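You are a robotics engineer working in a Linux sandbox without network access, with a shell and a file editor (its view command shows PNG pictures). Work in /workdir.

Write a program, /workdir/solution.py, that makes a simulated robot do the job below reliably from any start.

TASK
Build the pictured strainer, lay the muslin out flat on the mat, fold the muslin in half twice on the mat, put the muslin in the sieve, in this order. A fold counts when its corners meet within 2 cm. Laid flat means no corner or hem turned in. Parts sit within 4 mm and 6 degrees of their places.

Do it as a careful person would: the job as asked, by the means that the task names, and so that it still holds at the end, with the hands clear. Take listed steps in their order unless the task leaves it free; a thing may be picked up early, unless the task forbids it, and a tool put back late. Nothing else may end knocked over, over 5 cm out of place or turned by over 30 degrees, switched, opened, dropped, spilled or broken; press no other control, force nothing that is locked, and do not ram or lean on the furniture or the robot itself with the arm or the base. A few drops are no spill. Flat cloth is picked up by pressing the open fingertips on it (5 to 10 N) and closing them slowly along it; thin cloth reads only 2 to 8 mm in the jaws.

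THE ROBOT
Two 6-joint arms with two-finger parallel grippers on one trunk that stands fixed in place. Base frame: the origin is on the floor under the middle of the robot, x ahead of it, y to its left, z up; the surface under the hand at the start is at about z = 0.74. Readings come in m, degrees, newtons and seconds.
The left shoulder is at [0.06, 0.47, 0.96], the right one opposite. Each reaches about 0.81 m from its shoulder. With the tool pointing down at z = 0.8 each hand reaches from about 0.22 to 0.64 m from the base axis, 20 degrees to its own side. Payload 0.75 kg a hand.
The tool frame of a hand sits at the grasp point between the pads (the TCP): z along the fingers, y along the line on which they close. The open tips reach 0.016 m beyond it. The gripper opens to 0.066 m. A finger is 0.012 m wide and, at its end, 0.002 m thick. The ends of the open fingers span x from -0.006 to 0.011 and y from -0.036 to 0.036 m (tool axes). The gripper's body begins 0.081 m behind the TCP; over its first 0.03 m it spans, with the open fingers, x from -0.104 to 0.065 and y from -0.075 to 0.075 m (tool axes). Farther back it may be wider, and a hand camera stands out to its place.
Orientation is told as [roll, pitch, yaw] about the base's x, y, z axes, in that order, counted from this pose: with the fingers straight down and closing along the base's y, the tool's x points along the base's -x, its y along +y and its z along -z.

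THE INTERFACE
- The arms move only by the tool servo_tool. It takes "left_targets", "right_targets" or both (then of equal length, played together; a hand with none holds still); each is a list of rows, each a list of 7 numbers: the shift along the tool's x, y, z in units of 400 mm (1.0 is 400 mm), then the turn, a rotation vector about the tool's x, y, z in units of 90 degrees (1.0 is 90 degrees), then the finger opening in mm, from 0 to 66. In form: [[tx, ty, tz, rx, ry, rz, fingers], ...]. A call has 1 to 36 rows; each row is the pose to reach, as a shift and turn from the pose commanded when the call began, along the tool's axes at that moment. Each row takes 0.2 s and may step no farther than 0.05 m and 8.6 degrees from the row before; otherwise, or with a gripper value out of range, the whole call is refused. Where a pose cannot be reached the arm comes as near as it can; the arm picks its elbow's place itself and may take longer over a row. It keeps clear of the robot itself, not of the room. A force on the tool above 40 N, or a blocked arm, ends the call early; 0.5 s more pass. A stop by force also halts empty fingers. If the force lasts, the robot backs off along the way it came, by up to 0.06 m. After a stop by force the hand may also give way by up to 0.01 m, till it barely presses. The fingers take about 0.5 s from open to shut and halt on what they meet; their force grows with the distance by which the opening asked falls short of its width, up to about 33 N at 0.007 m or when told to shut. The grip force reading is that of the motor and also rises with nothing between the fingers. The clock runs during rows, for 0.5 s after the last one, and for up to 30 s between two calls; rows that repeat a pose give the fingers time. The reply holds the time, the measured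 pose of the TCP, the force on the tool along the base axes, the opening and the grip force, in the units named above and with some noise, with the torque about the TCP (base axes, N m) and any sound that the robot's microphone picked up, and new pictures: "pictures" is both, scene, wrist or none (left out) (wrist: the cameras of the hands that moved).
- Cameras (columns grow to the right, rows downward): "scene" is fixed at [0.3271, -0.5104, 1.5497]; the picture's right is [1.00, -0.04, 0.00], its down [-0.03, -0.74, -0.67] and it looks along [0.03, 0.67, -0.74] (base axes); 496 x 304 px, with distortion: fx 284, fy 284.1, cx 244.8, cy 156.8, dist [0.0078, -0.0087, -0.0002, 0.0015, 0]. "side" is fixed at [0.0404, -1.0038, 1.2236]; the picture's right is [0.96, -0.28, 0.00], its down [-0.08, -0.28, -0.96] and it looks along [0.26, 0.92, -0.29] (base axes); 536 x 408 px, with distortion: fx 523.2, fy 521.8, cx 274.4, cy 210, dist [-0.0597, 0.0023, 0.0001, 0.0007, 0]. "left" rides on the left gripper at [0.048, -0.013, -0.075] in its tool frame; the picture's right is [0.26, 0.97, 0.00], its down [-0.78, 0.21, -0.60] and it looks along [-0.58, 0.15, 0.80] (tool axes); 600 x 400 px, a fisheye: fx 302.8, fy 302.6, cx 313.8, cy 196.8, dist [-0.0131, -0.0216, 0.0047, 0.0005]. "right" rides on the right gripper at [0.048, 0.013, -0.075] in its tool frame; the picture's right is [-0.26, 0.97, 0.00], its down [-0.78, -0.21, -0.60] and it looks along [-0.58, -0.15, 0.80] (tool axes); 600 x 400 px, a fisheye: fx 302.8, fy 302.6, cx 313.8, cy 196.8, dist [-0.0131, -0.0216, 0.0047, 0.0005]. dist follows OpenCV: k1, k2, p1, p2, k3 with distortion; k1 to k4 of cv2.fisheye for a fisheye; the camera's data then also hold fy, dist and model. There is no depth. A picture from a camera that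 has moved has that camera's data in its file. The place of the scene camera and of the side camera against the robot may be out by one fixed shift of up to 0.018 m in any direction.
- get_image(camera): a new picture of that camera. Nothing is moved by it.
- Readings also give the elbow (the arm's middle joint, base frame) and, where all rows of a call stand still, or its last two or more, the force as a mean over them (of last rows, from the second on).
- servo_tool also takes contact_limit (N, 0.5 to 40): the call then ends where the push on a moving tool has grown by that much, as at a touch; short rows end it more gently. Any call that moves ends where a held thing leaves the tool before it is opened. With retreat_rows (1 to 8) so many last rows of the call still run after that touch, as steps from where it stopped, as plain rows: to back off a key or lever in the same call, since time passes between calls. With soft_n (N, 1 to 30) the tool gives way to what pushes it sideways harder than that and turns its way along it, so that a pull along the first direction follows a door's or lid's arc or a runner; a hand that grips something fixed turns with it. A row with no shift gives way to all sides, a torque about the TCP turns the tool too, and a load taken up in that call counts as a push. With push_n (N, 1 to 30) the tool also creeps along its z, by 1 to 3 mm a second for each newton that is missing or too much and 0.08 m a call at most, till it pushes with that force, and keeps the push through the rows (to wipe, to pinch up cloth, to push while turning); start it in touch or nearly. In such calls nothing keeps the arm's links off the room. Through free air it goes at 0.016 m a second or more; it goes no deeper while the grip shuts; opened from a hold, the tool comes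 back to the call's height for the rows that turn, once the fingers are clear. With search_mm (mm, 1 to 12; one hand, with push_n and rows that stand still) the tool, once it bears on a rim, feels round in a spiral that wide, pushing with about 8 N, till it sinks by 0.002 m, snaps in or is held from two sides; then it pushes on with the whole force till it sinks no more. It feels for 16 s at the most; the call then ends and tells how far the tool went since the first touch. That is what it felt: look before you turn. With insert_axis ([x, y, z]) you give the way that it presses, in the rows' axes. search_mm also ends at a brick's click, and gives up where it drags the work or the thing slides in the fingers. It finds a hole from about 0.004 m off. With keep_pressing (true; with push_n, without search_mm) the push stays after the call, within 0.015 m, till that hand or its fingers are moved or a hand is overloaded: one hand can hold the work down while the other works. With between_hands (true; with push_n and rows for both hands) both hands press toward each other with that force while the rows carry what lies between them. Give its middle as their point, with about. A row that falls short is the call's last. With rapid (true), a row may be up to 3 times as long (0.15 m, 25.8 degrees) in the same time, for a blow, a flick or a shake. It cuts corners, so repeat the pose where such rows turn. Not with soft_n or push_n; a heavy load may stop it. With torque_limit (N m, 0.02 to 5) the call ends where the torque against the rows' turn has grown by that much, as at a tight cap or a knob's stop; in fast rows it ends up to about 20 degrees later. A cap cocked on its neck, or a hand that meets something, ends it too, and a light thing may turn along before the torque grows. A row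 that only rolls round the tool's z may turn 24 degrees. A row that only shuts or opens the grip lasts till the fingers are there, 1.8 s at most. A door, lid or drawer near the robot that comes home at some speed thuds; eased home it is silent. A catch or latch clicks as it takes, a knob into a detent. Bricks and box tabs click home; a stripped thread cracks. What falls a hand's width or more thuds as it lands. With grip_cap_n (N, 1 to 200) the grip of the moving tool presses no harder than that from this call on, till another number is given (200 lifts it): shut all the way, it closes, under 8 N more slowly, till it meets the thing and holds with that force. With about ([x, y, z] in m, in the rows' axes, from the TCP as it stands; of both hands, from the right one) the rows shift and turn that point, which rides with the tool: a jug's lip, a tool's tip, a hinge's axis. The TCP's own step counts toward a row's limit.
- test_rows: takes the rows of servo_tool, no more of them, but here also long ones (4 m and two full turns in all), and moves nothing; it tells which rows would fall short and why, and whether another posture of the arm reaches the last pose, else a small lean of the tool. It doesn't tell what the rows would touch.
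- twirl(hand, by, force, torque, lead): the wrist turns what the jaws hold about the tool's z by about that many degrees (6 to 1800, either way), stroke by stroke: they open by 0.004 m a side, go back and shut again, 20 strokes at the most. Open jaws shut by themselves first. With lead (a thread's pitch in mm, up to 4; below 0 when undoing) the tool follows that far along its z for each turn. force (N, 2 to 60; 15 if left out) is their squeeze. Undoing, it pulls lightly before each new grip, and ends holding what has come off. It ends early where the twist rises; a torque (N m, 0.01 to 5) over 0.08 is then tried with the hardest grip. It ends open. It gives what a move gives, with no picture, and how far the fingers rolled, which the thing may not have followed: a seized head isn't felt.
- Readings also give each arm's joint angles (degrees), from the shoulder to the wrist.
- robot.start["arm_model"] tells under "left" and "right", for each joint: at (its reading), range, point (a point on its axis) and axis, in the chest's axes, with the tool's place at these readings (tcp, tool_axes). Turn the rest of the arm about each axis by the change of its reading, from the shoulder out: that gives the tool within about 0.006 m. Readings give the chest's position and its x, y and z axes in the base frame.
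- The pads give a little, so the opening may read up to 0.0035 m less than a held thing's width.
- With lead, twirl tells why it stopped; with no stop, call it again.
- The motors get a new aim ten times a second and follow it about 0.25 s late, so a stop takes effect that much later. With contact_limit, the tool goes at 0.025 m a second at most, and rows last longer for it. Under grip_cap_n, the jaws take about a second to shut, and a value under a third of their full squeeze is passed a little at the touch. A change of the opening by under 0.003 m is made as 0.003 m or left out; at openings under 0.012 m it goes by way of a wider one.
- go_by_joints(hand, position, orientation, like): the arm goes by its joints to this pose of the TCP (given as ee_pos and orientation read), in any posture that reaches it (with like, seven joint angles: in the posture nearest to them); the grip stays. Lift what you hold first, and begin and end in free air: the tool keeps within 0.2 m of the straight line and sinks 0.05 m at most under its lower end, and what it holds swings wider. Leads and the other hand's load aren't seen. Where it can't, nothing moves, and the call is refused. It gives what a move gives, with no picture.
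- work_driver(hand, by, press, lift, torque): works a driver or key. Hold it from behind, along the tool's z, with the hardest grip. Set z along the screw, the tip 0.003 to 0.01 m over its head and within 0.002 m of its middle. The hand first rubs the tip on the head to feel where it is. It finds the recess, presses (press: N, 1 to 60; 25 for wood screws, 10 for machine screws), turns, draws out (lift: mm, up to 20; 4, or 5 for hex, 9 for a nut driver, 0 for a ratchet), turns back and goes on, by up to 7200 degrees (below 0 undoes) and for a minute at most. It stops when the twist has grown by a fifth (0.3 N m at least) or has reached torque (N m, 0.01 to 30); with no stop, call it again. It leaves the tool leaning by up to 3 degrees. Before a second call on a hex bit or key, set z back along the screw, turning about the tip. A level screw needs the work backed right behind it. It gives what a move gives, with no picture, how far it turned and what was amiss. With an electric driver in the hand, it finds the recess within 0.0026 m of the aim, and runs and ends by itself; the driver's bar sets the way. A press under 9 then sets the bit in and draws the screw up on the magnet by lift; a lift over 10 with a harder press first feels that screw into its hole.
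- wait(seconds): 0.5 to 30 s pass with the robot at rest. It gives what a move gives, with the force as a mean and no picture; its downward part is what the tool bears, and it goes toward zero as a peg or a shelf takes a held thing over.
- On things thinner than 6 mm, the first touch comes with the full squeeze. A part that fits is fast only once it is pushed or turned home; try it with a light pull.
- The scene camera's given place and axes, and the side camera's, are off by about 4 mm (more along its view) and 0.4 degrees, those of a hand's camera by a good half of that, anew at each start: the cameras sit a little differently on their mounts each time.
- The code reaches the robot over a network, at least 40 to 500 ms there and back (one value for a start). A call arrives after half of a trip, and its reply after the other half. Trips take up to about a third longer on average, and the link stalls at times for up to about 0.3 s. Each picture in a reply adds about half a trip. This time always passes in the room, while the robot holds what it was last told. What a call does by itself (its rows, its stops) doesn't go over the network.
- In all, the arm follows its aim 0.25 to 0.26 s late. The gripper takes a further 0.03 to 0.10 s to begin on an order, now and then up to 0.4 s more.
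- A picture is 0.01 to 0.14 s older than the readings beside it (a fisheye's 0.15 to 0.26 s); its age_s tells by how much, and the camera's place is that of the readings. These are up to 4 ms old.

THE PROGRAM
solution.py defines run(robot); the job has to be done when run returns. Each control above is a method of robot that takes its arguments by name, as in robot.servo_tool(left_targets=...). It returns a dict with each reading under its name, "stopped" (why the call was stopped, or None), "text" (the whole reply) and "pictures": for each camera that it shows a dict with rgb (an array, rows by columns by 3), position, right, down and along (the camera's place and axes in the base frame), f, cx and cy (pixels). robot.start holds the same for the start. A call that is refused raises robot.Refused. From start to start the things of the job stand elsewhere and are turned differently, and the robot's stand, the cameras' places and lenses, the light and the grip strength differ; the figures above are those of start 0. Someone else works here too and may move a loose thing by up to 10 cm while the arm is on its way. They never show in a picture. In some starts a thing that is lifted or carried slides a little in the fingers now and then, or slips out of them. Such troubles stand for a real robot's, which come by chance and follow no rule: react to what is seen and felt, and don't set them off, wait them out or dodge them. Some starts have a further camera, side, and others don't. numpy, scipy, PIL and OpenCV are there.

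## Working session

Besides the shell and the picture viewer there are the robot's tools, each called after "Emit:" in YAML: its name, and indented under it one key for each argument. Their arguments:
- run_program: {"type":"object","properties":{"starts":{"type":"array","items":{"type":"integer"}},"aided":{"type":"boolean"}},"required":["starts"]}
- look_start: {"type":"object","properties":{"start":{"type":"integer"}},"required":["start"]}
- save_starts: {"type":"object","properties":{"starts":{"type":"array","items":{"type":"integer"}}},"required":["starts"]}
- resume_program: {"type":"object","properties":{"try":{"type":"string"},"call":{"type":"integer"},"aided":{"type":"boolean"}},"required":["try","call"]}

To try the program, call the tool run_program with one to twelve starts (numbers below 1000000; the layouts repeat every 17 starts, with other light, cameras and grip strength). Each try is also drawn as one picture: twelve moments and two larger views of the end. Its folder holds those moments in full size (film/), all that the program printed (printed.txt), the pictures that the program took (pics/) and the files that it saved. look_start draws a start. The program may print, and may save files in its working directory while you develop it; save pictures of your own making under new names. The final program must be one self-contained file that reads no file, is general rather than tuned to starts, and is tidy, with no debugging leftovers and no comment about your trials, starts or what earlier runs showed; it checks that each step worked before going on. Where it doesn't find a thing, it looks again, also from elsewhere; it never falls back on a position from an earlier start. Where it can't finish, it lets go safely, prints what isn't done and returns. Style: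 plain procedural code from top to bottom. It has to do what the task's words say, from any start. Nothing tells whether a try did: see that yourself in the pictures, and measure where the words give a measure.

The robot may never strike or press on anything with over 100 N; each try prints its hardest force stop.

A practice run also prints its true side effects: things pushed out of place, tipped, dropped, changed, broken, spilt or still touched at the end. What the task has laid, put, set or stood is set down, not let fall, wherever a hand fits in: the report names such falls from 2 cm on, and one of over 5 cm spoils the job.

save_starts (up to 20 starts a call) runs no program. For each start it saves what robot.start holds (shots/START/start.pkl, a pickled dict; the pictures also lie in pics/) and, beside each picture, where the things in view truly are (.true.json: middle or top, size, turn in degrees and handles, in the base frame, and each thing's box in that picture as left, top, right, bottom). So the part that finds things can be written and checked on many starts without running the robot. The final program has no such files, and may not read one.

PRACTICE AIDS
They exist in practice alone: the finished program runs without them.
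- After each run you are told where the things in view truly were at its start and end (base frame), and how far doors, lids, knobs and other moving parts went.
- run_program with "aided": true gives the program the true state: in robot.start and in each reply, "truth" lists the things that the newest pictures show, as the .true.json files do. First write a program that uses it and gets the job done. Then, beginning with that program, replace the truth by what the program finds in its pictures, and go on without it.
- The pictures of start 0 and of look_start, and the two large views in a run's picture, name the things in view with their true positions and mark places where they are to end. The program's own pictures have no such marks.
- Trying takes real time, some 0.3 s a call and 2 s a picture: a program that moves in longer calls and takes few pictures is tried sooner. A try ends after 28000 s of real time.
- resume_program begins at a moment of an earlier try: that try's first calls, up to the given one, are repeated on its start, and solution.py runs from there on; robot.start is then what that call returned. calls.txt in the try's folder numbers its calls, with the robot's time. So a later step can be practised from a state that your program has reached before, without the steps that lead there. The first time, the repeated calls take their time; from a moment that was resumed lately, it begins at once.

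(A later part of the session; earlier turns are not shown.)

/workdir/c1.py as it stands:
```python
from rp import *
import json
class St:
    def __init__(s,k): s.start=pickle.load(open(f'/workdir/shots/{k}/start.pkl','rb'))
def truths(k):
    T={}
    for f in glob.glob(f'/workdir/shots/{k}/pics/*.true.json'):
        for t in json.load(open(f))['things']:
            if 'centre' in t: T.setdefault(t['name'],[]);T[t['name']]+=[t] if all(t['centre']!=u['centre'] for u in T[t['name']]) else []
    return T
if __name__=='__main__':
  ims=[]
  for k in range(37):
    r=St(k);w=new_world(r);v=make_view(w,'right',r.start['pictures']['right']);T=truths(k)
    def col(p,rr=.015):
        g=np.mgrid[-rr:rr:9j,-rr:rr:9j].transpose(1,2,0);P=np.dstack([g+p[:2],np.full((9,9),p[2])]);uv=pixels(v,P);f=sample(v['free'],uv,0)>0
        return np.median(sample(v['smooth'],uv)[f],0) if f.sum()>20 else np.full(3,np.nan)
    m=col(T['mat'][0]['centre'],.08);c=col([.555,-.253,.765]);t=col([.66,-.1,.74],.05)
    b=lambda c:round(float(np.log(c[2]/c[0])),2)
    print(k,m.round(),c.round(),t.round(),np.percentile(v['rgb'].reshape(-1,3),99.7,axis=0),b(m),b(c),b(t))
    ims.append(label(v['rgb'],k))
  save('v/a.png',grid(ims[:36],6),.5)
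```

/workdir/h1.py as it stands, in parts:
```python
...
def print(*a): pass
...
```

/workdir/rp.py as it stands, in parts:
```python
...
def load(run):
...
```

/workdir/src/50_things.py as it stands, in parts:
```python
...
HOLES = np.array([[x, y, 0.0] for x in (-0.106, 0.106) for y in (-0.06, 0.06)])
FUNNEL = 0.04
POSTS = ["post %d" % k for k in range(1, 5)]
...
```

```bash
cd /workdir && cat src/65_handle.py src/70_fold.py; cat t5.py
```

```text
# ---------------------------------------------------------------- laying the muslin out

BEST_SKEW, IRON = 0.4, 2.5
SMOOTHING, SMOOTH_PUSH = (0.001, 0.059, 0.059), 4.0


def staleness(w, jut):
    """1 for a point where a hand lately let go or failed, else 0."""
    return float(any(np.linalg.norm((jut["point"] - point)[:2]) < 0.05 for point in w["held_at"]))


def trail_route(w, hand, T):
    """Poses that lift the muslin from the pinch at T and trail it down across the mat, toward the hand's side; or None."""
    along, yaw = np.array([0.0, SIDES[hand], 0.0]), split_turn(w[hand], T)[2]
    for nearer in np.arange(0.0, 0.1, 0.015):
        middle = place_of(w, "mat")[:3, 3] + [-0.6 * nearer, -0.025, 0.0]
        points = [tip_of(T) + UP * 0.25, middle + (nearer - 0.13) * along + UP * (0.35 - nearer),
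                  middle + (nearer - 0.13) * along + UP * (0.27 - nearer), middle + 0.09 * along + UP * 0.05,
                  middle + 0.12 * along + UP * 0.006]
        route = [hold_pose(w, hand, point, yaw) for point in points]
        if all(step is not None for step in route):
            return route
    return None


def draw_out(w, cloth):
    """Lift the muslin by one point of its outline, and lay it out lengthwise over the mat."""
    options = [(jut["turn"] + 2 * jut["likeness"] - 0.3 * (grasp["cost"] + skew ** 2) - staleness(w, jut)
                + w["chance"].uniform(0, 0.2), hand, grasp, jut)
               for hand in HANDS for jut in jutting_points(cloth) for skew in (0.0, 0.5, -0.5)
               for grasp in edge_grasps(w, hand, cloth, jut["point"], heading(jut["inward"] + skew), SCOOP)]
    for _, hand, grasp, jut in sorted(options, key=lambda option: -option[0]):
        route = trail_route(w, hand, grasp["held"])
        if route is not None:
            w["held_at"], w["doubled"] = [jut["point"]], False
            if pinch(w, {hand: grasp}):
                carry(w, {hand: route}, 0.035)
                w["held_at"] = []
                let_go(w, {hand: np.array([0.0, SIDES[hand], 0.0])})
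            return


def lay_frame(w):
    mat = place_of(w, "mat")
    return upright(*mat[:3, 3], wrap(yaw_of(mat), np.pi / 2))


def lay_route(w, hand, plan, grasp, width):
    """A hand's poses from holding the muslin up, `width` from the other hand, to having trailed it down; or None."""
    inset = abs(cross2(plan["span"], tip_of(grasp["held"]) - plan["pair"][hand]["point"]))
    end = SIDE / 2 - min(inset, 0.025) if plan["hem"] else 0.07
    across = min(width / 2 - 0.008, 0.108) - (hand == "right") * width
    yaw = split_turn(w[hand], grasp["held"])[2] + plan["swing"]
    route = [hold_pose(w, hand, apply(lay_frame(w), [plan["way"] * (end - behind), across, height]), yaw)
             for behind, height in ((0.27, 0.27), (0.235, 0.19), (0.065, 0.045), (0.0, 0.003))]
    return route if all(T is not None and abs(split_turn(w[hand], T)[2] - yaw) < 1 for T in route) else None


def plan_spread(w, cloth, pair, hem):
    """How both hands pinch these two points and lay the muslin down with the same side up, or None."""
    span = pair["left"]["point"] - pair["right"]["point"]
    plan = {"pair": pair, "hem": hem, "span": unit(span), "swing": wrap(yaw_of(lay_frame(w)) + np.pi / 2 - bearing(span)),
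            "way": np.sign(cross2(span, cloth["middle"] - pair["right"]["point"]))}
    options = {hand: [dict(grasp, cost=grasp["cost"] + 2 * (skew - BEST_SKEW) ** 2)
                      for skew in (BEST_SKEW, -0.4, 0.0, 0.8, 1.2, 1.57)
                      for grasp in edge_grasps(w, hand, cloth, pair[hand]["point"], -SIDES[hand] * heading(
                          bearing(span) - SIDES[hand] * plan["way"] * skew), pair[hand]["style"])] for hand in HANDS}
    tried = 0
    for both in sorted(((a, b) for a in options["left"] for b in options["right"]), key=lambda p: p[0]["cost"] + p[1]["cost"]):
        grasps = dict(zip(HANDS, both))
        held = {hand: grasp["held"] for hand, grasp in grasps.items()}
        if any(grasp.get("useless") for grasp in both) or clearance(w, held) < 0.006:
            continue
        width = np.linalg.norm(tip_of(held["left"]) - tip_of(held["right"]))
        routes = {hand: lay_route(w, hand, plan, grasps[hand], width) for hand in HANDS}
        for hand in HANDS:
            grasps[hand]["useless"] = routes[hand] is None
        if all(routes.values()):
            routes = {hand: [raised(held[hand], 0.17)] + routes[hand] for hand in HANDS}
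            if tightest(w, held, routes) > 0.003:
                return dict(plan, grasps=grasps, routes=routes, cost=both[0]["cost"] + both[1]["cost"] + 0.5 * plan["swing"] ** 2)
            tried += 1
            if tried > 4:
                break
    return None


def choose_spread(w, cloth):
    """The plan for the two points of the outline that are most like the ends of one hem, or None."""
    juts, outline, pairs = jutting_points(cloth), cloth["outline"], []
    for jut in juts:
        layered = cloth["share"] < 0.7 and not staleness(w, jut) and w["doubled"]
        jut["style"] = RIDGE if layered else SCOOP
    for first in juts:
        for second in juts:
            span = second["point"] - first["point"]
            length, count = np.linalg.norm(span), (second["index"] - first["index"]) % len(outline)
            if length < 0.15 or count > len(outline) / 2:
                continue
            bulge = np.abs(cross2(unit(span), np.roll(outline, -first["index"], 0)[:count] - first["point"][:2])).max()
            hem = bulge < 0.018 and 0.19 < length < 0.262
            stale = staleness(w, first), staleness(w, second)
            score = (first["likeness"] + second["likeness"] + 0.3 * (first["turn"] + second["turn"]) + 4 * length
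                     + hem * (1 + 2 * max(first["likeness"], second["likeness"])) - 0.3 * sum(stale) - 4 * min(stale)
                     + w["chance"].uniform(0, 0.2))
            pairs += [(score, dict(zip(HANDS, pair)), hem) for pair in ((first, second), (second, first))
                      if pair[0]["point"][1] - pair[1]["point"][1] > -0.06]
    best = None
    for score, pair, hem in sorted(pairs, key=lambda pair: -pair[0]):
        if best is not None and score < best["score"]:
            break
        plan = plan_spread(w, cloth, pair, hem)
        if plan is not None and (best is None or score - 0.3 * plan["cost"] > best["score"]):
            best = dict(plan, score=score - 0.3 * plan["cost"])
    return best


def hands_apart(w):
    return np.linalg.norm(tip_of(tool(w, "left")) - tip_of(tool(w, "right")))


def draw_taut(w, poses, step):
    """Move the hands apart from these poses until they lag."""
    along = tip_of(poses["left"]) - tip_of(poses["right"])
    for extra in np.arange(step, 0.25, step):
        move_hands(w, {hand: [shifted(poses[hand], SIDES[hand] * unit(along) * extra / 2)] for hand in HANDS}, step=0.012)
        lag = np.linalg.norm(along) + extra - hands_apart(w)
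        print("stretch", round(hands_apart(w), 4), round(lag * 1e3, 1), w["left"]["opening"], w["right"]["opening"])  # DEV
        if lag > 0.007 or hands_apart(w) > 1.3 * SIDE or not all(holds_cloth(w, hand) for hand in HANDS):
            break


def spread_out(w, plan):
    """Lift the muslin with both hands, draw it taut, and trail it down on the mat."""
    grasps, routes = plan["grasps"], plan["routes"]
    w["held_at"] = [jut["point"] for jut in plan["pair"].values()]
    if not pinch(w, grasps):
        return
    held = carry(w, {hand: routes[hand][:2] for hand in HANDS}, 0.035)
    if held:
        draw_taut(w, {hand: routes[hand][1] for hand in HANDS}, 0.014 if plan["hem"] else 0.022)
        w["doubled"] = hands_apart(w) > SIDE - 0.01
        plan["hem"] = not w["doubled"] and (plan["hem"] or hands_apart(w) > 0.18)
        taut = {hand: lay_route(w, hand, plan, grasps[hand], hands_apart(w) - 0.004) for hand in HANDS}
        routes = taut if all(taut.values()) else routes
    cloth_state(w, "hanging")  # DEV
    held = carry(w, {hand: routes[hand][-4:] for hand in HANDS}, 0.024)
    cloth_state(w, "down")  # DEV
    w["held_at"] = [tip_of(tool(w, hand)) for hand in HANDS]
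    let_go(w, {hand: -rot(UP * plan["swing"]) @ grasps[hand]["way"] for hand in HANDS}, 0.036, IRON * held,
           {hand: routes[hand][-1] for hand in HANDS})


def smoothing_stroke(w, corner, inward):
    """The best way to pin the muslin near a corner with one finger and stroke out over it with the other, or None."""
    options = []
    for hand in HANDS:
        for skew in (0.0, 0.35, -0.35, 0.65, -0.65):
            way = rot(UP * skew) @ inward
            edge = corner + 0.009 * (inward - way)
            options += [(grasp["cost"] + 2 * skew ** 2 + 0.2 * SIDES[hand] * inward[1], hand, grasp)
                        for grasp in grasps_at(w, hand, edge, way, SMOOTHING)
                        if fits(w, hand, shifted(grasp["pose"], -0.008 * way), 0.006)]
    return min(options, key=lambda option: option[0])[1:] if options else None


def smooth_corners(w, strokes):
    """Press the shut fingertips on the muslin and open them, so that the outer ones lay its corners down."""
    shut = {hand: closing_pose(grasp, 4.0) for hand, grasp in strokes.items()}
    come_over(w, shut, dict.fromkeys(strokes, [4.0]))
    touch_down(w, shut)
    goals, grips = {}, [*np.linspace(4.0, 58.0, 9)[1:], OPEN]
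    for hand, grasp in strokes.items():
        sunk = miss_of(w, hand, shut[hand], TIP)[2]
        goals[hand] = [raised(closing_pose(grasp, grip), sunk) for grip in grips]
    move_hands(w, goals, step=0.03, grip=dict.fromkeys(strokes, grips + [OPEN] * 3),
               forces={hand: -SMOOTH_PUSH * (UP + 0.3 * grasp["way"]) for hand, grasp in strokes.items()})
    print("smoothed", *[(h, miss_of(w, h, goals[h][-1], TIP) * 1e3, w[h]["force"]) for h in goals])  # DEV
    rise(w, strokes, 0.06)


def smooth_out(w, corners):
    """Stroke down those corners of the spread muslin that a hand can reach, two at a time where there is room."""
    corners = np.c_[corners, np.full(4, MAT_TOP)]
    strokes = [stroke for corner in sorted(corners, key=lambda corner: corner[0])
               if (stroke := smoothing_stroke(w, corner, unit(corners.mean(0) - corner)))]
    print("strokes", [(h, g["edge"][:2].round(2), round(g["cost"], 1)) for h, g in strokes])  # DEV
    while strokes:
        now = dict([strokes.pop(0)])
        if strokes and strokes[0][0] not in now:
            both = {**now, strokes[0][0]: strokes[0][1]}
            if clearance(w, {hand: grasp["held"] for hand, grasp in both.items()}) > 0.005:
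                now = dict(both, **dict([strokes.pop(0)]))
        smooth_corners(w, now)
        cloth_state(w, "smoothed")  # DEV


# ---------------------------------------------------------------- folding

MIDDLE_RIDGE = (0.001, 0.045, 0.023)
FOLD_SHORT, TAUT = 0.0, 0.002


def middle_routes(w, hand, spot, aside, way):
    """Ways for a hand to lift a point of the fold line and trail both halves down behind it: (cost, grasp, poses)."""
    end = spot + aside + way * (0.055 - (spot - place_of(w, "mat")[:3, 3]) @ way)
    points = [spot + UP * 0.11] + [end - way * behind + UP * height for behind, height in
                                   ((0.19, 0.13), (0.14, 0.098), (0.045, 0.04), (0.0, 0.008))]
    found = []
    for grasp in grasps_at(w, hand, spot - MIDDLE_RIDGE[2] * way, way, MIDDLE_RIDGE):
        route = [hold_pose(w, hand, point, split_turn(w[hand], grasp["pose"])[2]) for point in points]
        if all(T is not None for T in route):
            found.append((grasp["cost"] + max(np.linalg.norm(split_turn(w[hand], T)[:2]) for T in route), grasp, route))
    return found


def fold_first(w, corners):
    """Lift the flat muslin along its middle line, so that its halves hang together, and trail them down."""
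    corners, plans = np.c_[corners, np.full(4, MAT_TOP)], []
    for k in range(4):
        a, b, c, d = np.roll(corners, -k, 0)
        left, right = sorted([(a + b) / 2, (c + d) / 2], key=lambda point: -point[1])
        way = unit(np.cross(UP, a + b - c - d))
        along = unit(left - right)
        centring = along * ((place_of(w, "mat")[:3, 3] - corners.mean(0)) @ along - 0.008)
        for inset in (0.14, 0.2) if left[1] - right[1] > 0.5 * SIDE else ():
            plans += [(one[0] + other[0] + 3 * inset, way, {"left": one, "right": other})
                      for one in middle_routes(w, "left", left + inset * (right - left), centring + TAUT * along, way)
                      for other in middle_routes(w, "right", right + inset * (left - right), centring - TAUT * along, way)]
    for _, way, both in sorted(plans, key=lambda plan: plan[0]):
        grasps, routes = ({hand: both[hand][k] for hand in HANDS} for k in (1, 2))
        if tightest(w, {hand: grasps[hand]["pose"] for hand in HANDS}, routes) < 0.006:
            continue
        if not pinch(w, grasps):
            return False
        held = carry(w, {hand: routes[hand][:2] for hand in HANDS}, 0.025)
        cloth_state(w, "hanging")  # DEV
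        held = carry(w, {hand: routes[hand][2:] for hand in HANDS}, 0.018) and held
        cloth_state(w, "down")  # DEV
        w["held_at"], w["doubled"], w["creased"] = [tip_of(tool(w, hand)) for hand in HANDS], True, way
        let_go(w, dict.fromkeys(HANDS, way), 0.024)
        return held
    return False


def tipped(w, hand, R, point, way, angle):
    """A pose at the point, turned from the axes R by up to `angle` so that the fingers point back against `way`."""
    for own in np.arange(angle, -0.7, -0.05):
        T = at_tip(rot(np.cross(UP, way) * own) @ R, point)
        if fits(w, hand, T, 0.006):
            return T
    return None


def turning_route(w, hand, grasp, start, goal):
    """The poses that turn the edge pinched near `start` over onto `goal`, or None."""
    way, first = unit(goal - start), tip_of(grasp["held"])
    last = goal - (first - start) @ way * way - FOLD_SHORT * way + (first - start - (first - start) @ way * way)
    reach = (last - first) @ way / 2
    route = [tipped(w, hand, grasp["axes"], (first + last) / 2 - reach * np.cos(angle) * way
                    + UP * (0.01 + 0.75 * reach * np.sin(angle)), way, 0.8 * min(angle / 2.2, 1.0) - 0.3)
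             for angle in np.linspace(0.6, np.pi, 7)]
    return route if all(T is not None for T in route) else None


def fold_second(w, corners):
    """Scoop up one end of the doubled muslin and turn it over onto the other."""
    corners, plans = np.c_[corners, np.full(4, MAT_TOP)], []
    for k in range(4):
        a, b, c, d = np.roll(corners, -k, 0)
        share = 0.5 - 0.08 * np.sign((b - a) @ w["creased"])
        start, goal = a + share * (b - a), d + share * (c - d)
        way = unit(c + d - a - b)
        for hand in HANDS if np.linalg.norm(goal - start) > 0.8 * SIDE and on_one_level(w, start, way, SCOOP) else ():
            for grasp in grasps_at(w, hand, start, way, SCOOP):
                route = turning_route(w, hand, grasp, start, goal)
                if route is not None:
                    plans.append((grasp["cost"] + 2 * route[-1][:3, 2] @ way + (on_mat_by(w, start) < 0.008), hand, grasp, start, goal))
    if not plans:
        return False
    _, hand, grasp, start, goal = min(plans, key=lambda plan: plan[0])
    grasps = {hand: grasp}
    if not pinch(w, grasps):
        return False
    route = turning_route(w, hand, grasps[hand], start, goal) or turning_route(w, hand, grasp, start, goal)
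    held = carry(w, {hand: route}, 0.014)
    cloth_state(w, "down")  # DEV
    w["held_at"], w["creases"] = [], [w["creased"], -grasp["way"]]
    let_go(w, {hand: grasp["way"]}, 0.03, poses={hand: raised(route[-1], -0.002)})
    return held


def sieve_route(w, grasp):
    """The left hand's poses that take the hanging muslin over the sieve and trail it in, and the way it trails; or None."""
    sieve, routes = place_of(w, "sieve"), []
    floor = sieve[:3, 3] - UP * 0.03
    for way in (heading(yaw_of(sieve) + k * np.pi / 2) for k in range(4)):
        yaw = split_turn(w["left"], grasp["held"])[2] + wrap(bearing(way) - bearing(-grasp["way"]))
        lifted = np.r_[tip_of(grasp["held"])[:2], floor[2] + 0.18]
        points = [lifted] + [floor + way * ahead + UP * height for ahead, height in
                             ((-0.055, 0.18), (-0.055, 0.122), (-0.02, 0.098), (0.025, 0.055), (0.046, 0.014))]
        yaws = [split_turn(w["left"], grasp["held"])[2]] + [yaw] * 5
        route = [hold_pose(w, "left", point, own, blocks=False) for point, own in zip(points, yaws)]
        if all(T is not None for T in route) and abs(split_turn(w["left"], route[-1])[2] - yaw) < 1:
            routes.append((abs(yaw - yaws[0]) + 4 * np.linalg.norm(split_turn(w["left"], route[-1])[:2]), route, way))
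    return min(routes, key=lambda option: option[0])[1:] if routes else None


def put_in_sieve(w, corners):
    """Scoop up the folded muslin by its last fold and lay it in the sieve; tell whether it arrived."""
    corners = np.c_[corners, np.full(4, MAT_TOP)]
    own, other = w["creases"][::-1] if CARRY_BY != 1 else w["creases"]
    k = max(range(4), key=lambda k: (corners[k] + corners[k - 3]) @ own)
    a, b, c, d = np.roll(corners, -k, 0)
    edge = (a + b) / 2 + (CARRY_BY == 2) * 0.22 * (b - a) * np.sign((b - a) @ other)
    for grasp in sorted(grasps_at(w, "left", edge, unit(c + d - a - b), CARRY_SCOOP), key=lambda grasp: grasp["cost"]):
        plan = sieve_route(w, grasp)
        if plan is not None and pinch(w, {"left": grasp}):
            route, way = plan
            held = carry(w, {"left": route[:1]}, 0.025) and carry(w, {"left": route[1:2]}, 0.025)
            cloth_state(w, "hanging")  # DEV
            held = held and carry(w, {"left": route[2:]}, 0.012)
            cloth_state(w, "down")  # DEV
            set_grips(w, ["left"], 16.0)
            move(w, "left", shifted(tool(w, "left"), 0.006 * way + UP * 0.02), raised(tool(w, "left"), 0.1), grip=16.0, step=0.02)
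            return held
    return False


CARRY_SCOOP, CARRY_BY = (-0.008, 0.026, 0.026), 0

_close = close_on_cloth
def close_on_cloth(w, grasps):
    _close(w, grasps)
    if w.get("_folding"):
        for h in grasps: snap(w, h, tip_of(tool(w, h)), "up %.1f" % (w[h]["opening"] * 1e3), 100)
def close_up(w, corners):
    h = "right" if corners.mean(0)[1] < .03 else "left"; c = w["true_corners"]
    for p in ([c.mean(0)] if np.ptp(c, axis=0).max() < .1 else []):
        v = watch(w, {h: watch_pose(w, h, p, -SIDES[h] * 1.0, .17), HANDS[h == "left"]: park(w, HANDS[h == "left"])})[0]; snap(w, h, p, "stack", 90, v)
def run(robot):
    global BEST_SKEW, IRON, CARRY_BY, TAUT
    w = aided_start(robot); m = place_of(w, "mat")[:3, 3]; v = w["var"]
    BEST_SKEW = [.1, .7][v % 2]; CARRY_BY = v % 3; TAUT = [.001, .004][v // 6 % 2]
    target = np.array([.52, -.22, MAT_TOP]); flat = smoothed = False
    for k in range(11):
        checkpoint(w, k)
        cloth, corners, miss, gaps = see(w, target)
        flat = smoothed and cloth["share"] > .98 and gaps.max() < .009 and side_lengths(corners).min() > .23
        if flat or k == 10 or _NOW["t"] > 370: break
        if not smoothed and cloth["share"] > .94 and gaps.max() < .024:
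            print("SMOOTH"); smooth_out(w, corner_gaps(cloth)[0]); smoothed = True; w["held_at"] = []; continue
        smoothed = False
        plan = choose_spread(w, cloth) if cloth["middle"][1] > -.15 else None
        if plan: print("plan", plan["score"], plan["hem"], plan["way"], [g["lean"] for g in plan["grasps"].values()]); spread_out(w, plan)
        else: draw_out(w, cloth)
        target = m + [0, -.02, 0] if cloth_state(w).mean(0)[1] > -.15 else cloth["middle"]
    if flat or cloth["share"] > .96 and gaps.max() < .015:
        for step in (fold_first, fold_second):
            checkpoint(w, "fold"); print("fold plan"); w["_folding"] = step is fold_second
            if not step(w, corners): return
            cloth, corners, miss, gaps = see(w, target)
        close_up(w, corners)
        checkpoint(w, "sieve"); sv = w["true_sieve"]
        assume(w, "sieve", upright(*sv["centre"][:2], .774, rad(sv["yaw"])))
        put_in_sieve(w, corners); cloth_state(w, "end"); w["robot"].get_image(camera="scene")
    if "_map" in w: save_map(w)
```

```bash
cd /workdir && cat fake2.py; cat rp.py; cat h4.py; cat sh.sh a1.py
```

```text
"""kinematic stand-in with a ray-cast picture of the rigid parts"""
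import sys,pickle,numpy as np,cv2,os,json,glob
src=open('/workdir/solution.py').read();G={};exec(compile(src,'solution.py','exec'),G);globals().update({k:v for k,v in G.items() if k not in('print','__builtins__')})
from c1 import truths
def tinted(n):
    t=tints(np.array([140.,178,205]))+THINGS[n]['tint'];return tuple(np.exp(t[2]+np.array([t[0],0,t[1]]))-6)
WOOD,OR,YE,GR,WH=[tinted(n) for n in('post 1','base','dish','sieve','hopper')]
def box(h,z0,z1,c,at=(0,0),holes=()): return ('b',h,z0,z1,c,at,holes)
def cyl(r,z0,z1,c,holes=()): return ('c',(r,r),z0,z1,c,(0,0),holes)
BODY={'mat':[box((.15,.15),-.004,0,(105,105,105))],'base':[box((.122,.085),-.016,0,OR,holes=[(*h[:2],.0065) for h in HOLES]+[(0,0,.041)]),box((.118,.08),-.016,-.012,(120,80,60))],
 'dish':[cyl(.039,-.024,0,YE,[(0,0,.036)]),cyl(.036,-.024,-.021,(200,160,30))],'can':[cyl(.028,-.052,0,tinted('can'),[(0,0,.025)]),cyl(.025,-.052,-.049,(170,170,170))],
 'post':[cyl(.009,-.1,0,WOOD),cyl(.006,-.111,.009,WOOD),cyl(.0045,0,.011,WOOD)],
 'hopper':[box((.12,.096),-.004,0,WH,holes=[(*h[:2],.007) for h in HOLES]),box((.04,.04),-.03,-.002,WH)]+[box((.0015,.05),0,.008,(190,190,190),(s*.0925,0)) for s in(-1,1)]+[box((.05,.0015),0,.008,(190,190,190),(0,s*.0925)) for s in(-1,1)],
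 'sieve':[box((.0045,.088),-.034,0,GR,(s*.0835,0)) for s in(-1,1)]+[box((.088,.0045),-.034,0,GR,(0,s*.0835)) for s in(-1,1)]+[box((.079,.079),-.034,-.03,(130,135,140))],
 'board':[box((.115,.08),-.008,0,WOOD),box((.04,.048),0,.012,WOOD,(-.0625,0))],'stand':[box((.11,.095),-.008,0,WOOD)]}
def render(p,cam,things):
    uv=np.stack(np.indices((400,600))[::-1],-1).astype(float);d=sight_lines(dict(p,camera=cam),uv).reshape(-1,3).astype(np.float32);o=cam[:3,3]
    im=np.tile(np.float32([140,178,205]),(len(d),1));best=np.full(len(d),9,np.float32)
    for n,T in things.items():
        R=T[:3,:3];oo=R.T@(o-T[:3,3]);body=BODY[n.split()[0]];rad_=max(np.linalg.norm([b[1][0]+abs(b[5][0]),b[1][1]+abs(b[5][1]),max(-b[2],b[3])]) for b in body)
        dd=d@R.astype(np.float32);idx=np.flatnonzero(np.linalg.norm(np.cross(dd,oo),axis=1)<rad_);dd=dd[idx]+1e-9
        for kind,h,z0,z1,c,at,holes in body:
            O=oo-[*at,0];tz=np.sort(np.c_[(z0-O[2])/dd[:,2],(z1-O[2])/dd[:,2]],1)
            def circ(x,y,r):
                a=(dd[:,:2]**2).sum(1);b=dd[:,:2]@(O[:2]-[x,y]);q=b*b-a*(((O[:2]-[x,y])**2).sum()-r*r);s=np.sqrt(np.maximum(q,0));return np.where(q>0,(-b-s)/a,9),np.where(q>0,(-b+s)/a,-9)
            if kind=='b':
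                t=np.sort(np.stack([(-np.array(h)-O[:2])/dd[:,:2],(np.array(h)-O[:2])/dd[:,:2]],-1),-1);a,b=t[...,0].max(1),t[...,1].min(1)
            else: a,b=circ(0,0,h[0])
            t0,t1=np.maximum(a,tz[:,0]),np.minimum(b,tz[:,1]);sh=np.where(a>tz[:,0],.75,1.)
            for hole in holes:
                a,b=circ(*hole);ins=(a<t0)&(t0<b);t0=np.where(ins,b,t0);sh=np.where(ins,.6,sh)
            hit=(t0<t1)&(t0>0)&(t0<best[idx]);best[idx[hit]]=t0[hit];im[idx[hit]]=sh[hit,None]*c
    return cv2.GaussianBlur(im.reshape(400,600,3),(0,0),.8).astype(np.uint8)
class Fake:
    class Refused(Exception): pass
    def __init__(s,k,events=None):
        s.start=pickle.load(open(f'/workdir/shots/{k}/start.pkl','rb'));T=truths(k);s.th={};s.events=events or (lambda s:0)
        for n in THINGS:
            t=T[TRUE_NAME[n]];t=[x for x in t if 'centre' in x][int(n[-1])-1 if n in POSTS else 0];s.th[n]=upright(*t['centre'][:2],THINGS[n]['top'],np.radians(t['yaw']))
        s.th['board']=raised(s.th['dish'],-.024)@upright(-.065,-.036,0);s.th['stand']=raised(s.th['hopper'],-.058)
        s.start['truth']=s.truth();s.w=new_world(s);s.aim={h:s.w[h]['read'] for h in HANDS};s.op={h:.066 for h in HANDS};s.t=0;s.q={h:s.w[h]['q'] for h in HANDS};s.held=None;s.np=0
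        s.err=np.random.default_rng(k).normal(size=6)*np.radians([.6,.6,.6,2,2,2])
    def truth(s): return [dict(name=TRUE_NAME[n],centre=apply(T,[0,0,(THINGS[n]['above']-THINGS[n]['below'])/2]).round(4).tolist(),yaw=round(float(np.degrees(yaw_of(T))),1),tilt=0) for n,T in s.th.items() if n in THINGS]
    def pic(s,h):
        p=dict(s.start['pictures'][h]);p['rgb']=render(p,s.true[h]@s.w[h]['mount'],s.th);s.np+=1
        v=make_view(dict(s.w,**{h:dict(s.w[h],opening=s.op[h])}),h,p);cv2.imwrite('p%03d.png'%len(G['_LOG']),(p['rgb']*v['free'][...,None])[...,::-1]);return p
    def floor(s):
        if not s.held: return .744-tip_of(s.true['left'])[2]
        n,H=s.held;T=s.true['left']@H;B=s.th['base'];loc=apply(inv(B),T[:3,3])
        if np.abs(loc[:2]).max()>.11: return -1
        foot=apply(inv(B)@T,[0,0,-.1 if n in POSTS else 0])
        if n in POSTS: z=.1 if np.linalg.norm(HOLES[:,:2]-foot[:2],axis=1).min()<.0018 else .111
        else: z={'dish':.012,'can':.043,'hopper':.104,'sieve':.138}[n]
        return z-loc[2]
    def reply(s,hands=(),pictures='none'):
        r={'t':s.t,'stopped':None,'text':''};s.true=getattr(s,'true',{})
        for h in HANDS:
            q=solve_joints(s.w[h],s.aim[h],s.q[h])
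            if q is None: q=s.q[h];r['text']+=h+' hand out of reach';print('OUT OF REACH',len(G['_LOG']))
            if ((q<s.w[h]['range'][:,0])|(q>s.w[h]['range'][:,1])).any(): print('JOINT LIMIT',len(G['_LOG']),h,np.degrees(q))
            s.q[h]=q;q=q+softness(s.w[h],q)[0];e=s.err*(h=='left');s.true[h]=chain(s.w[h],q+e)[0]
            if h=='left' and s.floor()>0: s.true[h]=raised(s.true[h],s.floor());q=solve_joints(s.w[h],s.true[h],q+e)-e
            T=chain(s.w[h],q)[0];R=T[:3,:3]@DOWN
            r.update({h+'_ee_pos':T[:3,3],h+'_orientation':np.degrees([np.arctan2(R[2,1],R[2,2]),-np.arcsin(R[2,0]),np.arctan2(R[1,0],R[0,0])]),h+'_joint angles':np.insert(np.degrees(q),2,0),h+'_wrist_force':[0,0,0],h+'_grasp_force':0})
        L=s.true['left']
        if s.held: s.th[s.held[0]]=L@s.held[1]
        if s.op['left']>.022 or s.held and s.op['left']>s.width+.003: s.held=None
        elif not s.held and s.op['left']<.002:
            for n in THINGS:
                p=apply(inv(s.th[n]),tip_of(L));d=np.linalg.norm(p[:2]) if not THINGS[n]['period'] else np.abs(p[:2]).max()
                want={'dish':.0375,'can':.0265,'hopper':.0925,'sieve':.0835,'post':0}.get(n.split()[0],9)
                if abs(d-want)<.009 and -.04<p[2]<THINGS[n]['above']: s.held=(n,inv(L)@s.th[n]);s.width={'post':.017,'sieve':.008}.get(n.split()[0],.002)
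        if s.held: s.op['left']=s.width
        s.events(s)
        r.update({h+'_opening':s.op[h] for h in HANDS});r['truth']=s.truth()
        r['pictures']={h:s.pic(h) for h in hands} if pictures in('wrist','both') else {}
        return r
    def go_by_joints(s,hand,position,orientation,like):
        r,p,y=np.radians(orientation);s.aim[hand]=pose(tool_axes(y,p,r),position);s.t+=1;return s.reply()
    def get_image(s,camera): return {'pictures':{camera:s.pic(camera)} if camera in HANDS else {}}
    def wait(s,seconds): return s.reply()
    def servo_tool(s,pictures='none',**k):
        hs=[h for h in HANDS if h+'_targets' in k];A={h:s.aim[h] for h in hs};worst=(1,'')
        for i in range(len(k[hs[0]+'_targets'])):
            for h in hs:
                r=np.array(k[h+'_targets'][i]);T=A[h]@from6(np.r_[r[:3]*.4,r[3:6]*np.pi/2]);d=to6(inv(s.aim[h])@T)
                assert np.linalg.norm(d[:3])<.05 and np.linalg.norm(d[3:])<.15,d
                s.aim[h]=T;s.op[h]=r[6]/1e3;q=solve_joints(s.w[h],T,s.q[h]);s.q[h]=s.q[h] if q is None else q
            L=chain(s.w['left'],s.q['left']+s.err+softness(s.w['left'],s.q['left'])[0])[0];B=arm_balls(s.w,'left',L)[1:]
            for n in THINGS:
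                if (not s.held or n!=s.held[0]) and not(n in POSTS and np.linalg.norm((L-s.th[n])[:2,3])<.02):
                    blk=(raised(s.th[n],THINGS[n]['above']),*THINGS[n]['half']);worst=min(worst,(room_left(B,[blk]),n))
                    if s.held and n not in('mat','base') and (L@s.held[1])[2,3]-THINGS[s.held[0]]['below']<blk[0][2,3]-.003 and beyond_block(blk,footprint(s.held[0],L@s.held[1])*1).min()==0 and np.linalg.norm((L@s.held[1]-s.th['base'])[:2,3])>.006: worst=min(worst,(-.001,'held '+n))
            s.t+=.2
        if worst[0]<0: print('CLASH call',len(G['_LOG']),worst)
        s.t+=.7;return s.reply(hs,pictures)
def go(k,events=None):
    os.makedirs(f'/tmp/fk/{k}',exist_ok=True);os.chdir(f'/tmp/fk/{k}');[os.remove(f) for f in glob.glob('*')]
    G['_LOG'].clear();G['_OUT'].clear();print('start',k);G['run'](Fake(k,events))
if __name__=='__main__':
    for k in map(int,sys.argv[1:]): go(k)
"""load the library and logged runs offline"""
import glob, pickle, os, sys
exec(''.join(open(f).read() for f in sorted(glob.glob('/workdir/src/[1-8]*.py'))))
np.set_printoptions(precision=4,suppress=True,linewidth=190)
def load(run):
    if not os.path.isdir(run): run=glob.glob(f'/workdir/runs/{run}*')[0]
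    s,L=pickle.load(open(run+'/log.pkl','rb'))
    files={c:sorted(glob.glob(f'{run}/pics/*_{c}.png')) for c in('left','right','scene','side')}
    need={c:sum(c in r.get('pictures',{}) for r in [s]+[l[2] for l in L]) for c in files}
    files={c:f[len(f)-need[c]:] for c,f in files.items()}
    for r in [s]+[l[2] for l in L]:
        for c,p in r.get('pictures',{}).items():
            p['file']=files[c].pop(0);p['rgb']=cv2.imread(p['file'])[...,::-1].copy()
    return s,L
class Replay:
    class Refused(Exception): pass
    class End(BaseException): pass
    def __init__(s,run,upto=None): s.start,s.L=load(run);s.k=0;s.upto=upto or len(s.L)
    def __getattr__(s,name):
        def call(**k):
            if s.k>=s.upto: raise s.End('end')
            n,kk,r=s.L[s.k]
            if n!=name: raise s.End(f'diverged at {s.k}: {name} vs {n}')
            s.k+=1
            if 'refused' in r: raise s.Refused(r['refused'])
            return r
        return call
def mmdeg(v): return np.r_[v[:3]*1e3,np.degrees(v[3:])].round(2)
def save(name,img,scale=1):
    if scale!=1: img=cv2.resize(img,None,fx=scale,fy=scale,interpolation=cv2.INTER_CUBIC if scale>1 else cv2.INTER_AREA)
    cv2.imwrite(name,img[...,::-1] if img.ndim==3 else img)
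def grid(ims,cols):
    h=max(i.shape[0] for i in ims);w=max(i.shape[1] for i in ims)
    M=np.zeros((h*((len(ims)+cols-1)//cols),w*cols,3),np.uint8)
    for k,i in enumerate(ims): M[k//cols*h:k//cols*h+i.shape[0],k%cols*w:k%cols*w+i.shape[1]]=i if i.ndim==3 else i[...,None]
    return M
def draw(view,T,E,im=None,col=(255,0,0),sc=1):
    im=cv2.resize(view['rgb'],None,fx=sc,fy=sc,interpolation=cv2.INTER_CUBIC) if im is None else im
    for u in project(view,apply(T,E[:,:3])): cv2.circle(im,tuple(int(round((v+.5)*sc-.5)) for v in u),1 if sc>1.5 else 0,col,-1)
    return im
def label(im,t):
    im=im.copy();cv2.putText(im,str(t),(4,18),0,.6,(255,0,0),2);return im
def world_at(run,call,ck=None):
    """w with the filter of the last checkpoint at or before the call (or the given one), and the views taken up to it"""
    s,L=load(run); cks=sorted(glob.glob(run+'/ck_*.pkl')); f=[c for c in cks if int(c[-7:-4])<=(call if ck is None else ck)][-1]
    w=pickle.load(open(f,'rb')); w['quiet']=True; views={}
    for k,(n,a,r) in enumerate(L[:call+1]):
        if 'refused' in r: continue
        if 'left_ee_pos' in r: take_readings(w,r)
        for h in HANDS:
            if h in r.get('pictures',{}): views[k,h]=make_view(w,h,r['pictures'][h]); views[k,h]['truth']=r.get('truth')
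    return w,views,L
from rp import *
def conv(w):
    """old 4-slot checkpoint to 6-slot"""
    idx=list(range(26));slots={};n=26;keep=list(range(26))
    for name,f in w['slots'].items(): slots[name]=n;idx+=list(range(f,f+4));keep+=list(range(n,n+4));n+=6
    s=np.zeros(n);D=np.zeros((n,n));s[keep]=w['state'][idx];D[np.ix_(keep,keep)]=w['doubt'][np.ix_(idx,idx)]
    w.update(state=s,doubt=D,slots=slots);return w
if __name__=='__main__':
  R={}
  for st in (0,2,3,5,7,8):
    w,V,L=world_at(f'runs/028_start{st}',20);conv(w)
    for k in (3,4,5):
        v=V[k,'left'];T=inv(v['camera'])@place_of(w,'hopper')
        for F in np.arange(.03,.052,.002):
            FUNNEL=F;o=hopper_shape(inv(T)[:3,3]);o=o[o[:,2]<-.0035]
            e,out,found,seen=find_edges(v,T,o,3);err=((project(v,apply(T,o[:,:3]))-e)*out).sum(1)
            R.setdefault(round(F,3),[]).extend(np.abs(err[found]))
  for F,e in R.items(): print(F,len(e),np.median(e).round(3))
#!/bin/bash
# sh.sh RUN START from-regex n [keep observe]
awk "/$3/{f=1} f" runs/$1_start$2/log.txt | grep -v "${5:-^\[.*observe}" | sed -E 's/base \[0\.[^]]*\] [-0-9.]*$//; s/ +/ /g; s/\[0\. 0\. 0\. 0\. 0\. 0\.\]//' | cut -c1-160 | head -$4
import sys,glob,re
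run=sys.argv[1];pat=sys.argv[2];n=int(sys.argv[3]) if len(sys.argv)>3 else 999
for d in sorted(glob.glob(f'runs/{run}_start*'),key=lambda d:int(d.split('start')[1])):
    k=0
    for l in open(d+'/log.txt'):
        if re.search(pat,l) and k<n:
            k+=1;l=re.sub(r'base \[0\.[^]]*\] [-0-9.]*$','',l.rstrip());l=re.sub(r'np\.float64','',l);print(d.split('start')[1],re.sub(r'\s+',' ',l)[:200])
```

```bash
cd /workdir && sed -i 's/FUNNEL=F;o=/rp.FUNNEL=F;o=/; s/^from rp import \*/import rp\nfrom rp import */' h4.py && sed -i 's/np.arange(.03,.052,.002)/np.arange(.026,.058,.002)/' h4.py && python3 h4.py; python3 - <<'E'
import json,glob
f=sorted(glob.glob('/workdir/shots/0/pics/*true.json'))
print(f)
for t in json.load(open(f[0])): print(t if isinstance(t,str) else {k:v for k,v in t.items() if k!='box'})
E
```

```text
0.026 481 1.076
0.028 509 1.012
0.03 520 0.872
0.032 522 0.704
0.034 574 0.501
0.036 574 0.443
0.038 632 0.44
0.04 633 0.521
0.042 631 0.635
0.044 628 0.745
0.046 621 0.851
0.048 605 0.914
0.05 593 0.967
0.052 583 1.05
0.054 567 1.091
0.056 542 1.149
['/workdir/shots/0/pics/000_left.true.json', '/workdir/shots/0/pics/000_right.true.json', '/workdir/shots/0/pics/000_scene.true.json', '/workdir/shots/0/pics/000_side.true.json']
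time_s
things
```

```bash
cd /workdir && sed -i 's/^FUNNEL = 0.04$/FUNNEL = 0.037/' src/50_things.py && cat h2.py h3.py b1.py; ./sh.sh 028 3 'PART dish' 60
```

```text
from rp import *
import re
D=[]
for run in sorted(glob.glob('runs/028_start*')):
    lines=open(run+'/log.txt').read().split('\n');ev=[];part=None
    for i,l in enumerate(lines):
        m=re.search(r'PART (\w+ ?\d?) (\S+) \[(.*?)\] \[(.*?)\]',l)
        if m: part=(m[1].strip(),np.array(m[3].split(),float),np.array(m[4].split(),float),int(l[1:4]));n=0
        if 'in hand' in l and float(l.split()[-1])>0.0002:
            n+=1
            if n<=2: ev.append((int(l[1:4])-1,part))
    w,V,L=world_at(run,ev[-1][0])
    for k,part in ev:
        if (k,'left') not in V: continue
        v=V[k,'left'];D.append(dict(run=run[-2:],k=k,name=part[0],turn=part[1],grip=part[2],view={a:b for a,b in v.items() if a not in('smooth','truth')},mount=mount(w,'left'),truth=v['truth']))
pickle.dump(D,open('/tmp/inhand.pkl','wb'));print(len(D))
from rp import *
D=pickle.load(open('/tmp/inhand.pkl','rb'))
def post_shape(eye):
    shoulder, foot = circle([0, 0, 0], 0.009, ANY, 36), circle([0, 0, -0.1], 0.009, ANY, 24)
    root, neck = circle([0, 0, 0], 0.006, ANY, 24), circle([0, 0, 0.009], 0.006, ANY, 24)
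    beside = shoulder[:, :2] @ unit(eye[:2]) > -0.005
    return np.vstack([flanks(0.009, -0.098, -0.002, eye, ANY), flanks(0.006, 0.002, 0.009, eye, ANY, 0.002),
                      shoulder[beside], foot[facing(foot, eye)], root[facing(root, eye)], circle([0, 0, 0.011], RT, ANY, 24)])
def fit(view,M,guess,shape,slips,pen):
    to_camera=inv(M);best=(0,None)
    for slip in slips:
        held = pose(p=TIP / 2) @ from6(slip) @ pose(p=-TIP / 2) @ guess
        G = np.stack([to6(inv(held) @ from6(d * 1e-6) @ held) / 1e-6 for d in np.eye(6)], 1)
        doubt = G @ HD @ G.T
        f = fit_outline(view, to_camera @ held, shape, doubt, reaches_for(view, to_camera @ held, doubt, shape))
        best=max(best,(f['hits']*f['share']*(pen if slip.any() else 1),f),key=lambda b:b[0])
    return best[1]
for d in D: d['view']['smooth']=cv2.GaussianBlur(d['view']['rgb'].astype(np.float32),(0,0),.7)
P=[d for d in D if 'post' in d['name'] and np.linalg.norm(d['turn'][:2])<1]
if __name__=='__main__':
  HD=spread([0.0015, 0.001, 0.002], np.radians([2.0, 2.0, 1.5]))
  for RT in (.0043,.0047):
    E=[]
    for d in P:
        g=pose(DOWN,[.003,0,-.011]);f=fit(d['view'],d['mount'],g,post_shape,[np.zeros(6)],1);h=d['mount']@f['pose']
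        E.append(np.r_[(h[:3,3]-g[:3,3])*1e3,(apply(h,[0,0,-.1])-apply(g,[0,0,-.1]))[:2]*1e3,f['hits'],f['share']])
    E=np.array(E);print(RT,len(E),'\n mean',E.mean(0),'\n sd',E.std(0),'\n min',E.min(0),'\n max',E.max(0))
import sys,glob,re,numpy as np
run=sys.argv[1]
def vec(s): return np.array([float(x) for x in s.split()])
for d in sorted(glob.glob(f'runs/{run}_start*'),key=lambda d:int(d.split('start')[1])):
    out=[];cur=None
    for l in open(d+'/log.txt'):
        m=re.search(r'PART (\w+ ?\d?) (\S+) \[(.*?)\]',l)
        if m and 'post' in m[1] or m and len(sys.argv)>2 and sys.argv[2] in m[1]: cur=[d.split('start')[1],m[1],'yaw%4d'%vec(m[3])[2],'lean%2d'%np.linalg.norm(vec(m[3])[:2])];out.append(cur)
        elif m: cur=None
        if cur is None: continue
        m=re.search(r'true \w+ ?\d? (over|near|set) in base \[(.*?)\].*tilt (\d+) believed \[(.*?)\] tilt (\S+)',l)
        if m:
            e=vec(m[4])-vec(m[2]);cur.append('%s %s t%s/%s'%(m[1][0],','.join('%.0f'%x if i==2 else '%.1f'%x for i,x in enumerate(e)),m[3],m[5]))
        m=re.search(r'lowered (-?\d+) \[(.*?)\] \[(.*?)\]',l)
        if m: v=vec(m[2]);cur.append('L%.0f/%.0f/%.0fN'%(np.linalg.norm(v[:2]),v[2],vec(m[3])[2]))
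    for c in out:
        if len(sys.argv)<3 or sys.argv[2] in c[1]: print(' '.join(c)[:220])
[ 17 83.8] PART dish -79.0 [ 0. -0. -30.] [0.0205 0.0315 0.007 ]
[ 19 90.6] at grasp [-0.7723 -0.1892 -0.8161] [-0.8 -0.1 -0.3]
[ 20 91.9] gripped 0.0022 33.3
[ 22 98.2] true dish over in base [ 0. 0. 70.] yaw 0.157 tilt 0 believed [-0.5 1.6 71.2] tilt 0.2 
[ 22 98.2] in hand dish 32 0.59 [ 0. 0. 0.012 0. -0.2269 0. ] [ 1.2 -0.4 2.1 1.9 0.9 0.7] 0.0022
[ 22 98.2] true dish measured in base [ 0. 0. 70.] yaw 0.157 tilt 0 believed [ 0.4 -0.5 70. ] tilt 2.0 
[ 23 101.0] in hand dish 32 0.59 [ 0. 0. 0.012 0. -0.2269 0. ] [ 0. -0.1 0.8 0.5 -0.1 -0. ] 0.0022
[ 23 101.0] true dish near in base [ 0. 0. 22.] yaw 0.175 tilt 2 believed [ 1.1 -0. 20.9] tilt 0.4 
[ 27 108.2] at entry [ 0.0402 0.4529 -0.3184] [ 0.6 -0.1 -0.7]
[ 28 110.5] lowered 5 [ 0.6178 -0.2664 4.6707] [ 1.1 -0.3 -0.6]
[ 29 112.5] lowered -3 [ 2.0054 0.2164 -2.1531] [-0.4 1.6 1.9]
[ 33 118.6] off seat dish [ 1.443 -2.2268 -0.3766] -79.3062
[ 33 118.6] true dish set in base [-1.4 1.8 0. ] yaw 0.175 tilt 0 believed [-1.4 2.2 -0.4] tilt 0.0 
[ 33 118.6] checkpoint can
[ 33 118.6] PART can -79.0 [ 0. -0. 30.] [ 0.015 -0.0219 -0.003 ]
[ 35 125.5] at grasp [ 0.7867 -0.4141 0.0079] [0.9 0.1 0. ]
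[ 36 126.7] gripped 0.0026 32.4
[ 38 132.4] true can over in base [ 1.6 2.3 60. ] yaw 0.192 tilt 0 believed [-0. 1.8 59.9] tilt 0.3 
[ 38 132.4] in hand can 21 0.58 [ 0. 0. 0.012 0. -0.2269 0. ] [ 0.2 -1. -0.3 0.2 -0.5 -0.3] 0.0026
[ 38 132.4] true can measured in base [ 1.6 2.3 60. ] yaw 0.192 tilt 0 believed [ 0.6 2.6 60. ] tilt 0.9 
[ 39 135.2] in hand can 26 0.72 [ 0. 0. 0.012 0. -0.2269 0. ] [-0.1 0.3 1.5 -1.7 1.5 0.2] 0.0026
[ 39 135.2] true can near in base [-0.2 1. 25. ] yaw 0.175 tilt 1 believed [-1. 0.2 25. ] tilt 2.0 
[ 40 137.6] at entry [0.4296 0.1121 0.6095] [ 0.7 -0.3 -0.4]
[ 41 139.4] lowered -1 [ 0.7657 -0.0109 -0.0768] [0.9 0. 1.8]
[ 42 141.2] lowered -3 [ 1.0542 -0.1456 -0.5234] [-0.1 2. 5.7]
[ 49 158.6] locate can 4 0 [0. 0. 0.7986 0. ]
[ 50 164.4] locate can 6 0 [0. 0. 0.7986 0. ]
[ 51 169.4] locate can 8 0 [0. 0. 0.7986 0. ]
[ 52 175.3] locate can 8 0 [0. 0. 0.7986 0. ]
[ 53 180.0] locate can 8 0 [0. 0. 0.7986 0. ]
[ 54 185.1] locate can 8 66 [0.4966 0.4459 0.7818 0. ]
[ 54 185.1] PART can -79.0 [ 0. -0. -30.] [-0.0115 -0.0239 -0.003 ]
[ 58 199.1] locate can 4 0 [0. 0. 0.7818 0. ]
[ 59 205.0] locate can 6 0 [0. 0. 0.7818 0. ]
[ 60 210.7] locate can 8 0 [0. 0. 0.7818 0. ]
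[ 61 216.5] locate can 8 0 [0. 0. 0.7818 0. ]
[ 62 221.2] locate can 8 0 [0. 0. 0.7818 0. ]
[ 63 226.3] locate can 8 0 [0. 0. 0.7818 0. ]
[ 64 232.2] locate can 8 0 [0. 0. 0.7818 0. ]
[ 65 236.3] locate can 8 0 [0. 0. 0.7818 0. ]
[ 66 242.7] locate can 8 0 [0. 0. 0.7818 0. ]
[ 67 250.9] locate can 8 0 [0. 0. 0.7818 0. ]
[ 68 256.5] locate can 7 0 [0. 0. 0.7818 0. ]
[ 69 260.8] locate can 7 0 [0. 0. 0.7818 0. ]
[ 70 267.3] locate can 7 0 [0. 0. 0.7818 0. ]
[ 71 274.6] locate can 7 46 [0.4915 0.4161 0.7791 0. ]
[ 71 274.6] GIVEUP no way to grip the can
[ 71 274.6] checkpoint post 4
[ 71 274.6] PART post 4 -79.0 [ 0. -0. 61.] [ 0.0014 0.0026 -0.011 ]
[ 73 283.8] at grasp [ 0.8576 0.029 -0.4203] [0.4 0. 0.6]
[ 74 285.1] gripped 0.0165 32.8
[ 76 293.0] true post 4 over in base [104. -58.2 188. ] yaw 0.192 tilt 1 believed [104. -60.6 188.6] tilt 0.3 
[ 76 293.0] in hand post 4 50 0.89  [ 0.5 -0.7 -0.4 -0.1 0.2 -0.1] 0.0165
[ 76 293.0] true post 4 measured in base [104. -58.2 188. ] yaw 0.192 tilt 1 believed [105.1 -60.5 188.8] tilt 0.3 
[ 77 296.2] in hand post 4 53 0.95  [-0.1 0. 0. 0.1 0. 0. ] 0.0165
[ 77 296.2] true post 4 near in base [107. -57.6 71. ] yaw 0.192 tilt 1 believed [108.2 -59.2 71. ] tilt 0.1 
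[ 78 298.2] at entry [ 0.1366 -0.2645 -0.5043] [-1.2 0.1 -0.7]
[ 79 300.3] lowered 4 [-0.0336 -0.6178 4.3505] [-0.1 0.8 -1.6]
[ 80 302.4] lowered -3 [ 0.5966 -1.5759 0.0025] [-3. 0.5 13. ]
[ 83 305.9] off seat post 4 [-1.055 0.7271 1.1766] -79.5017
```

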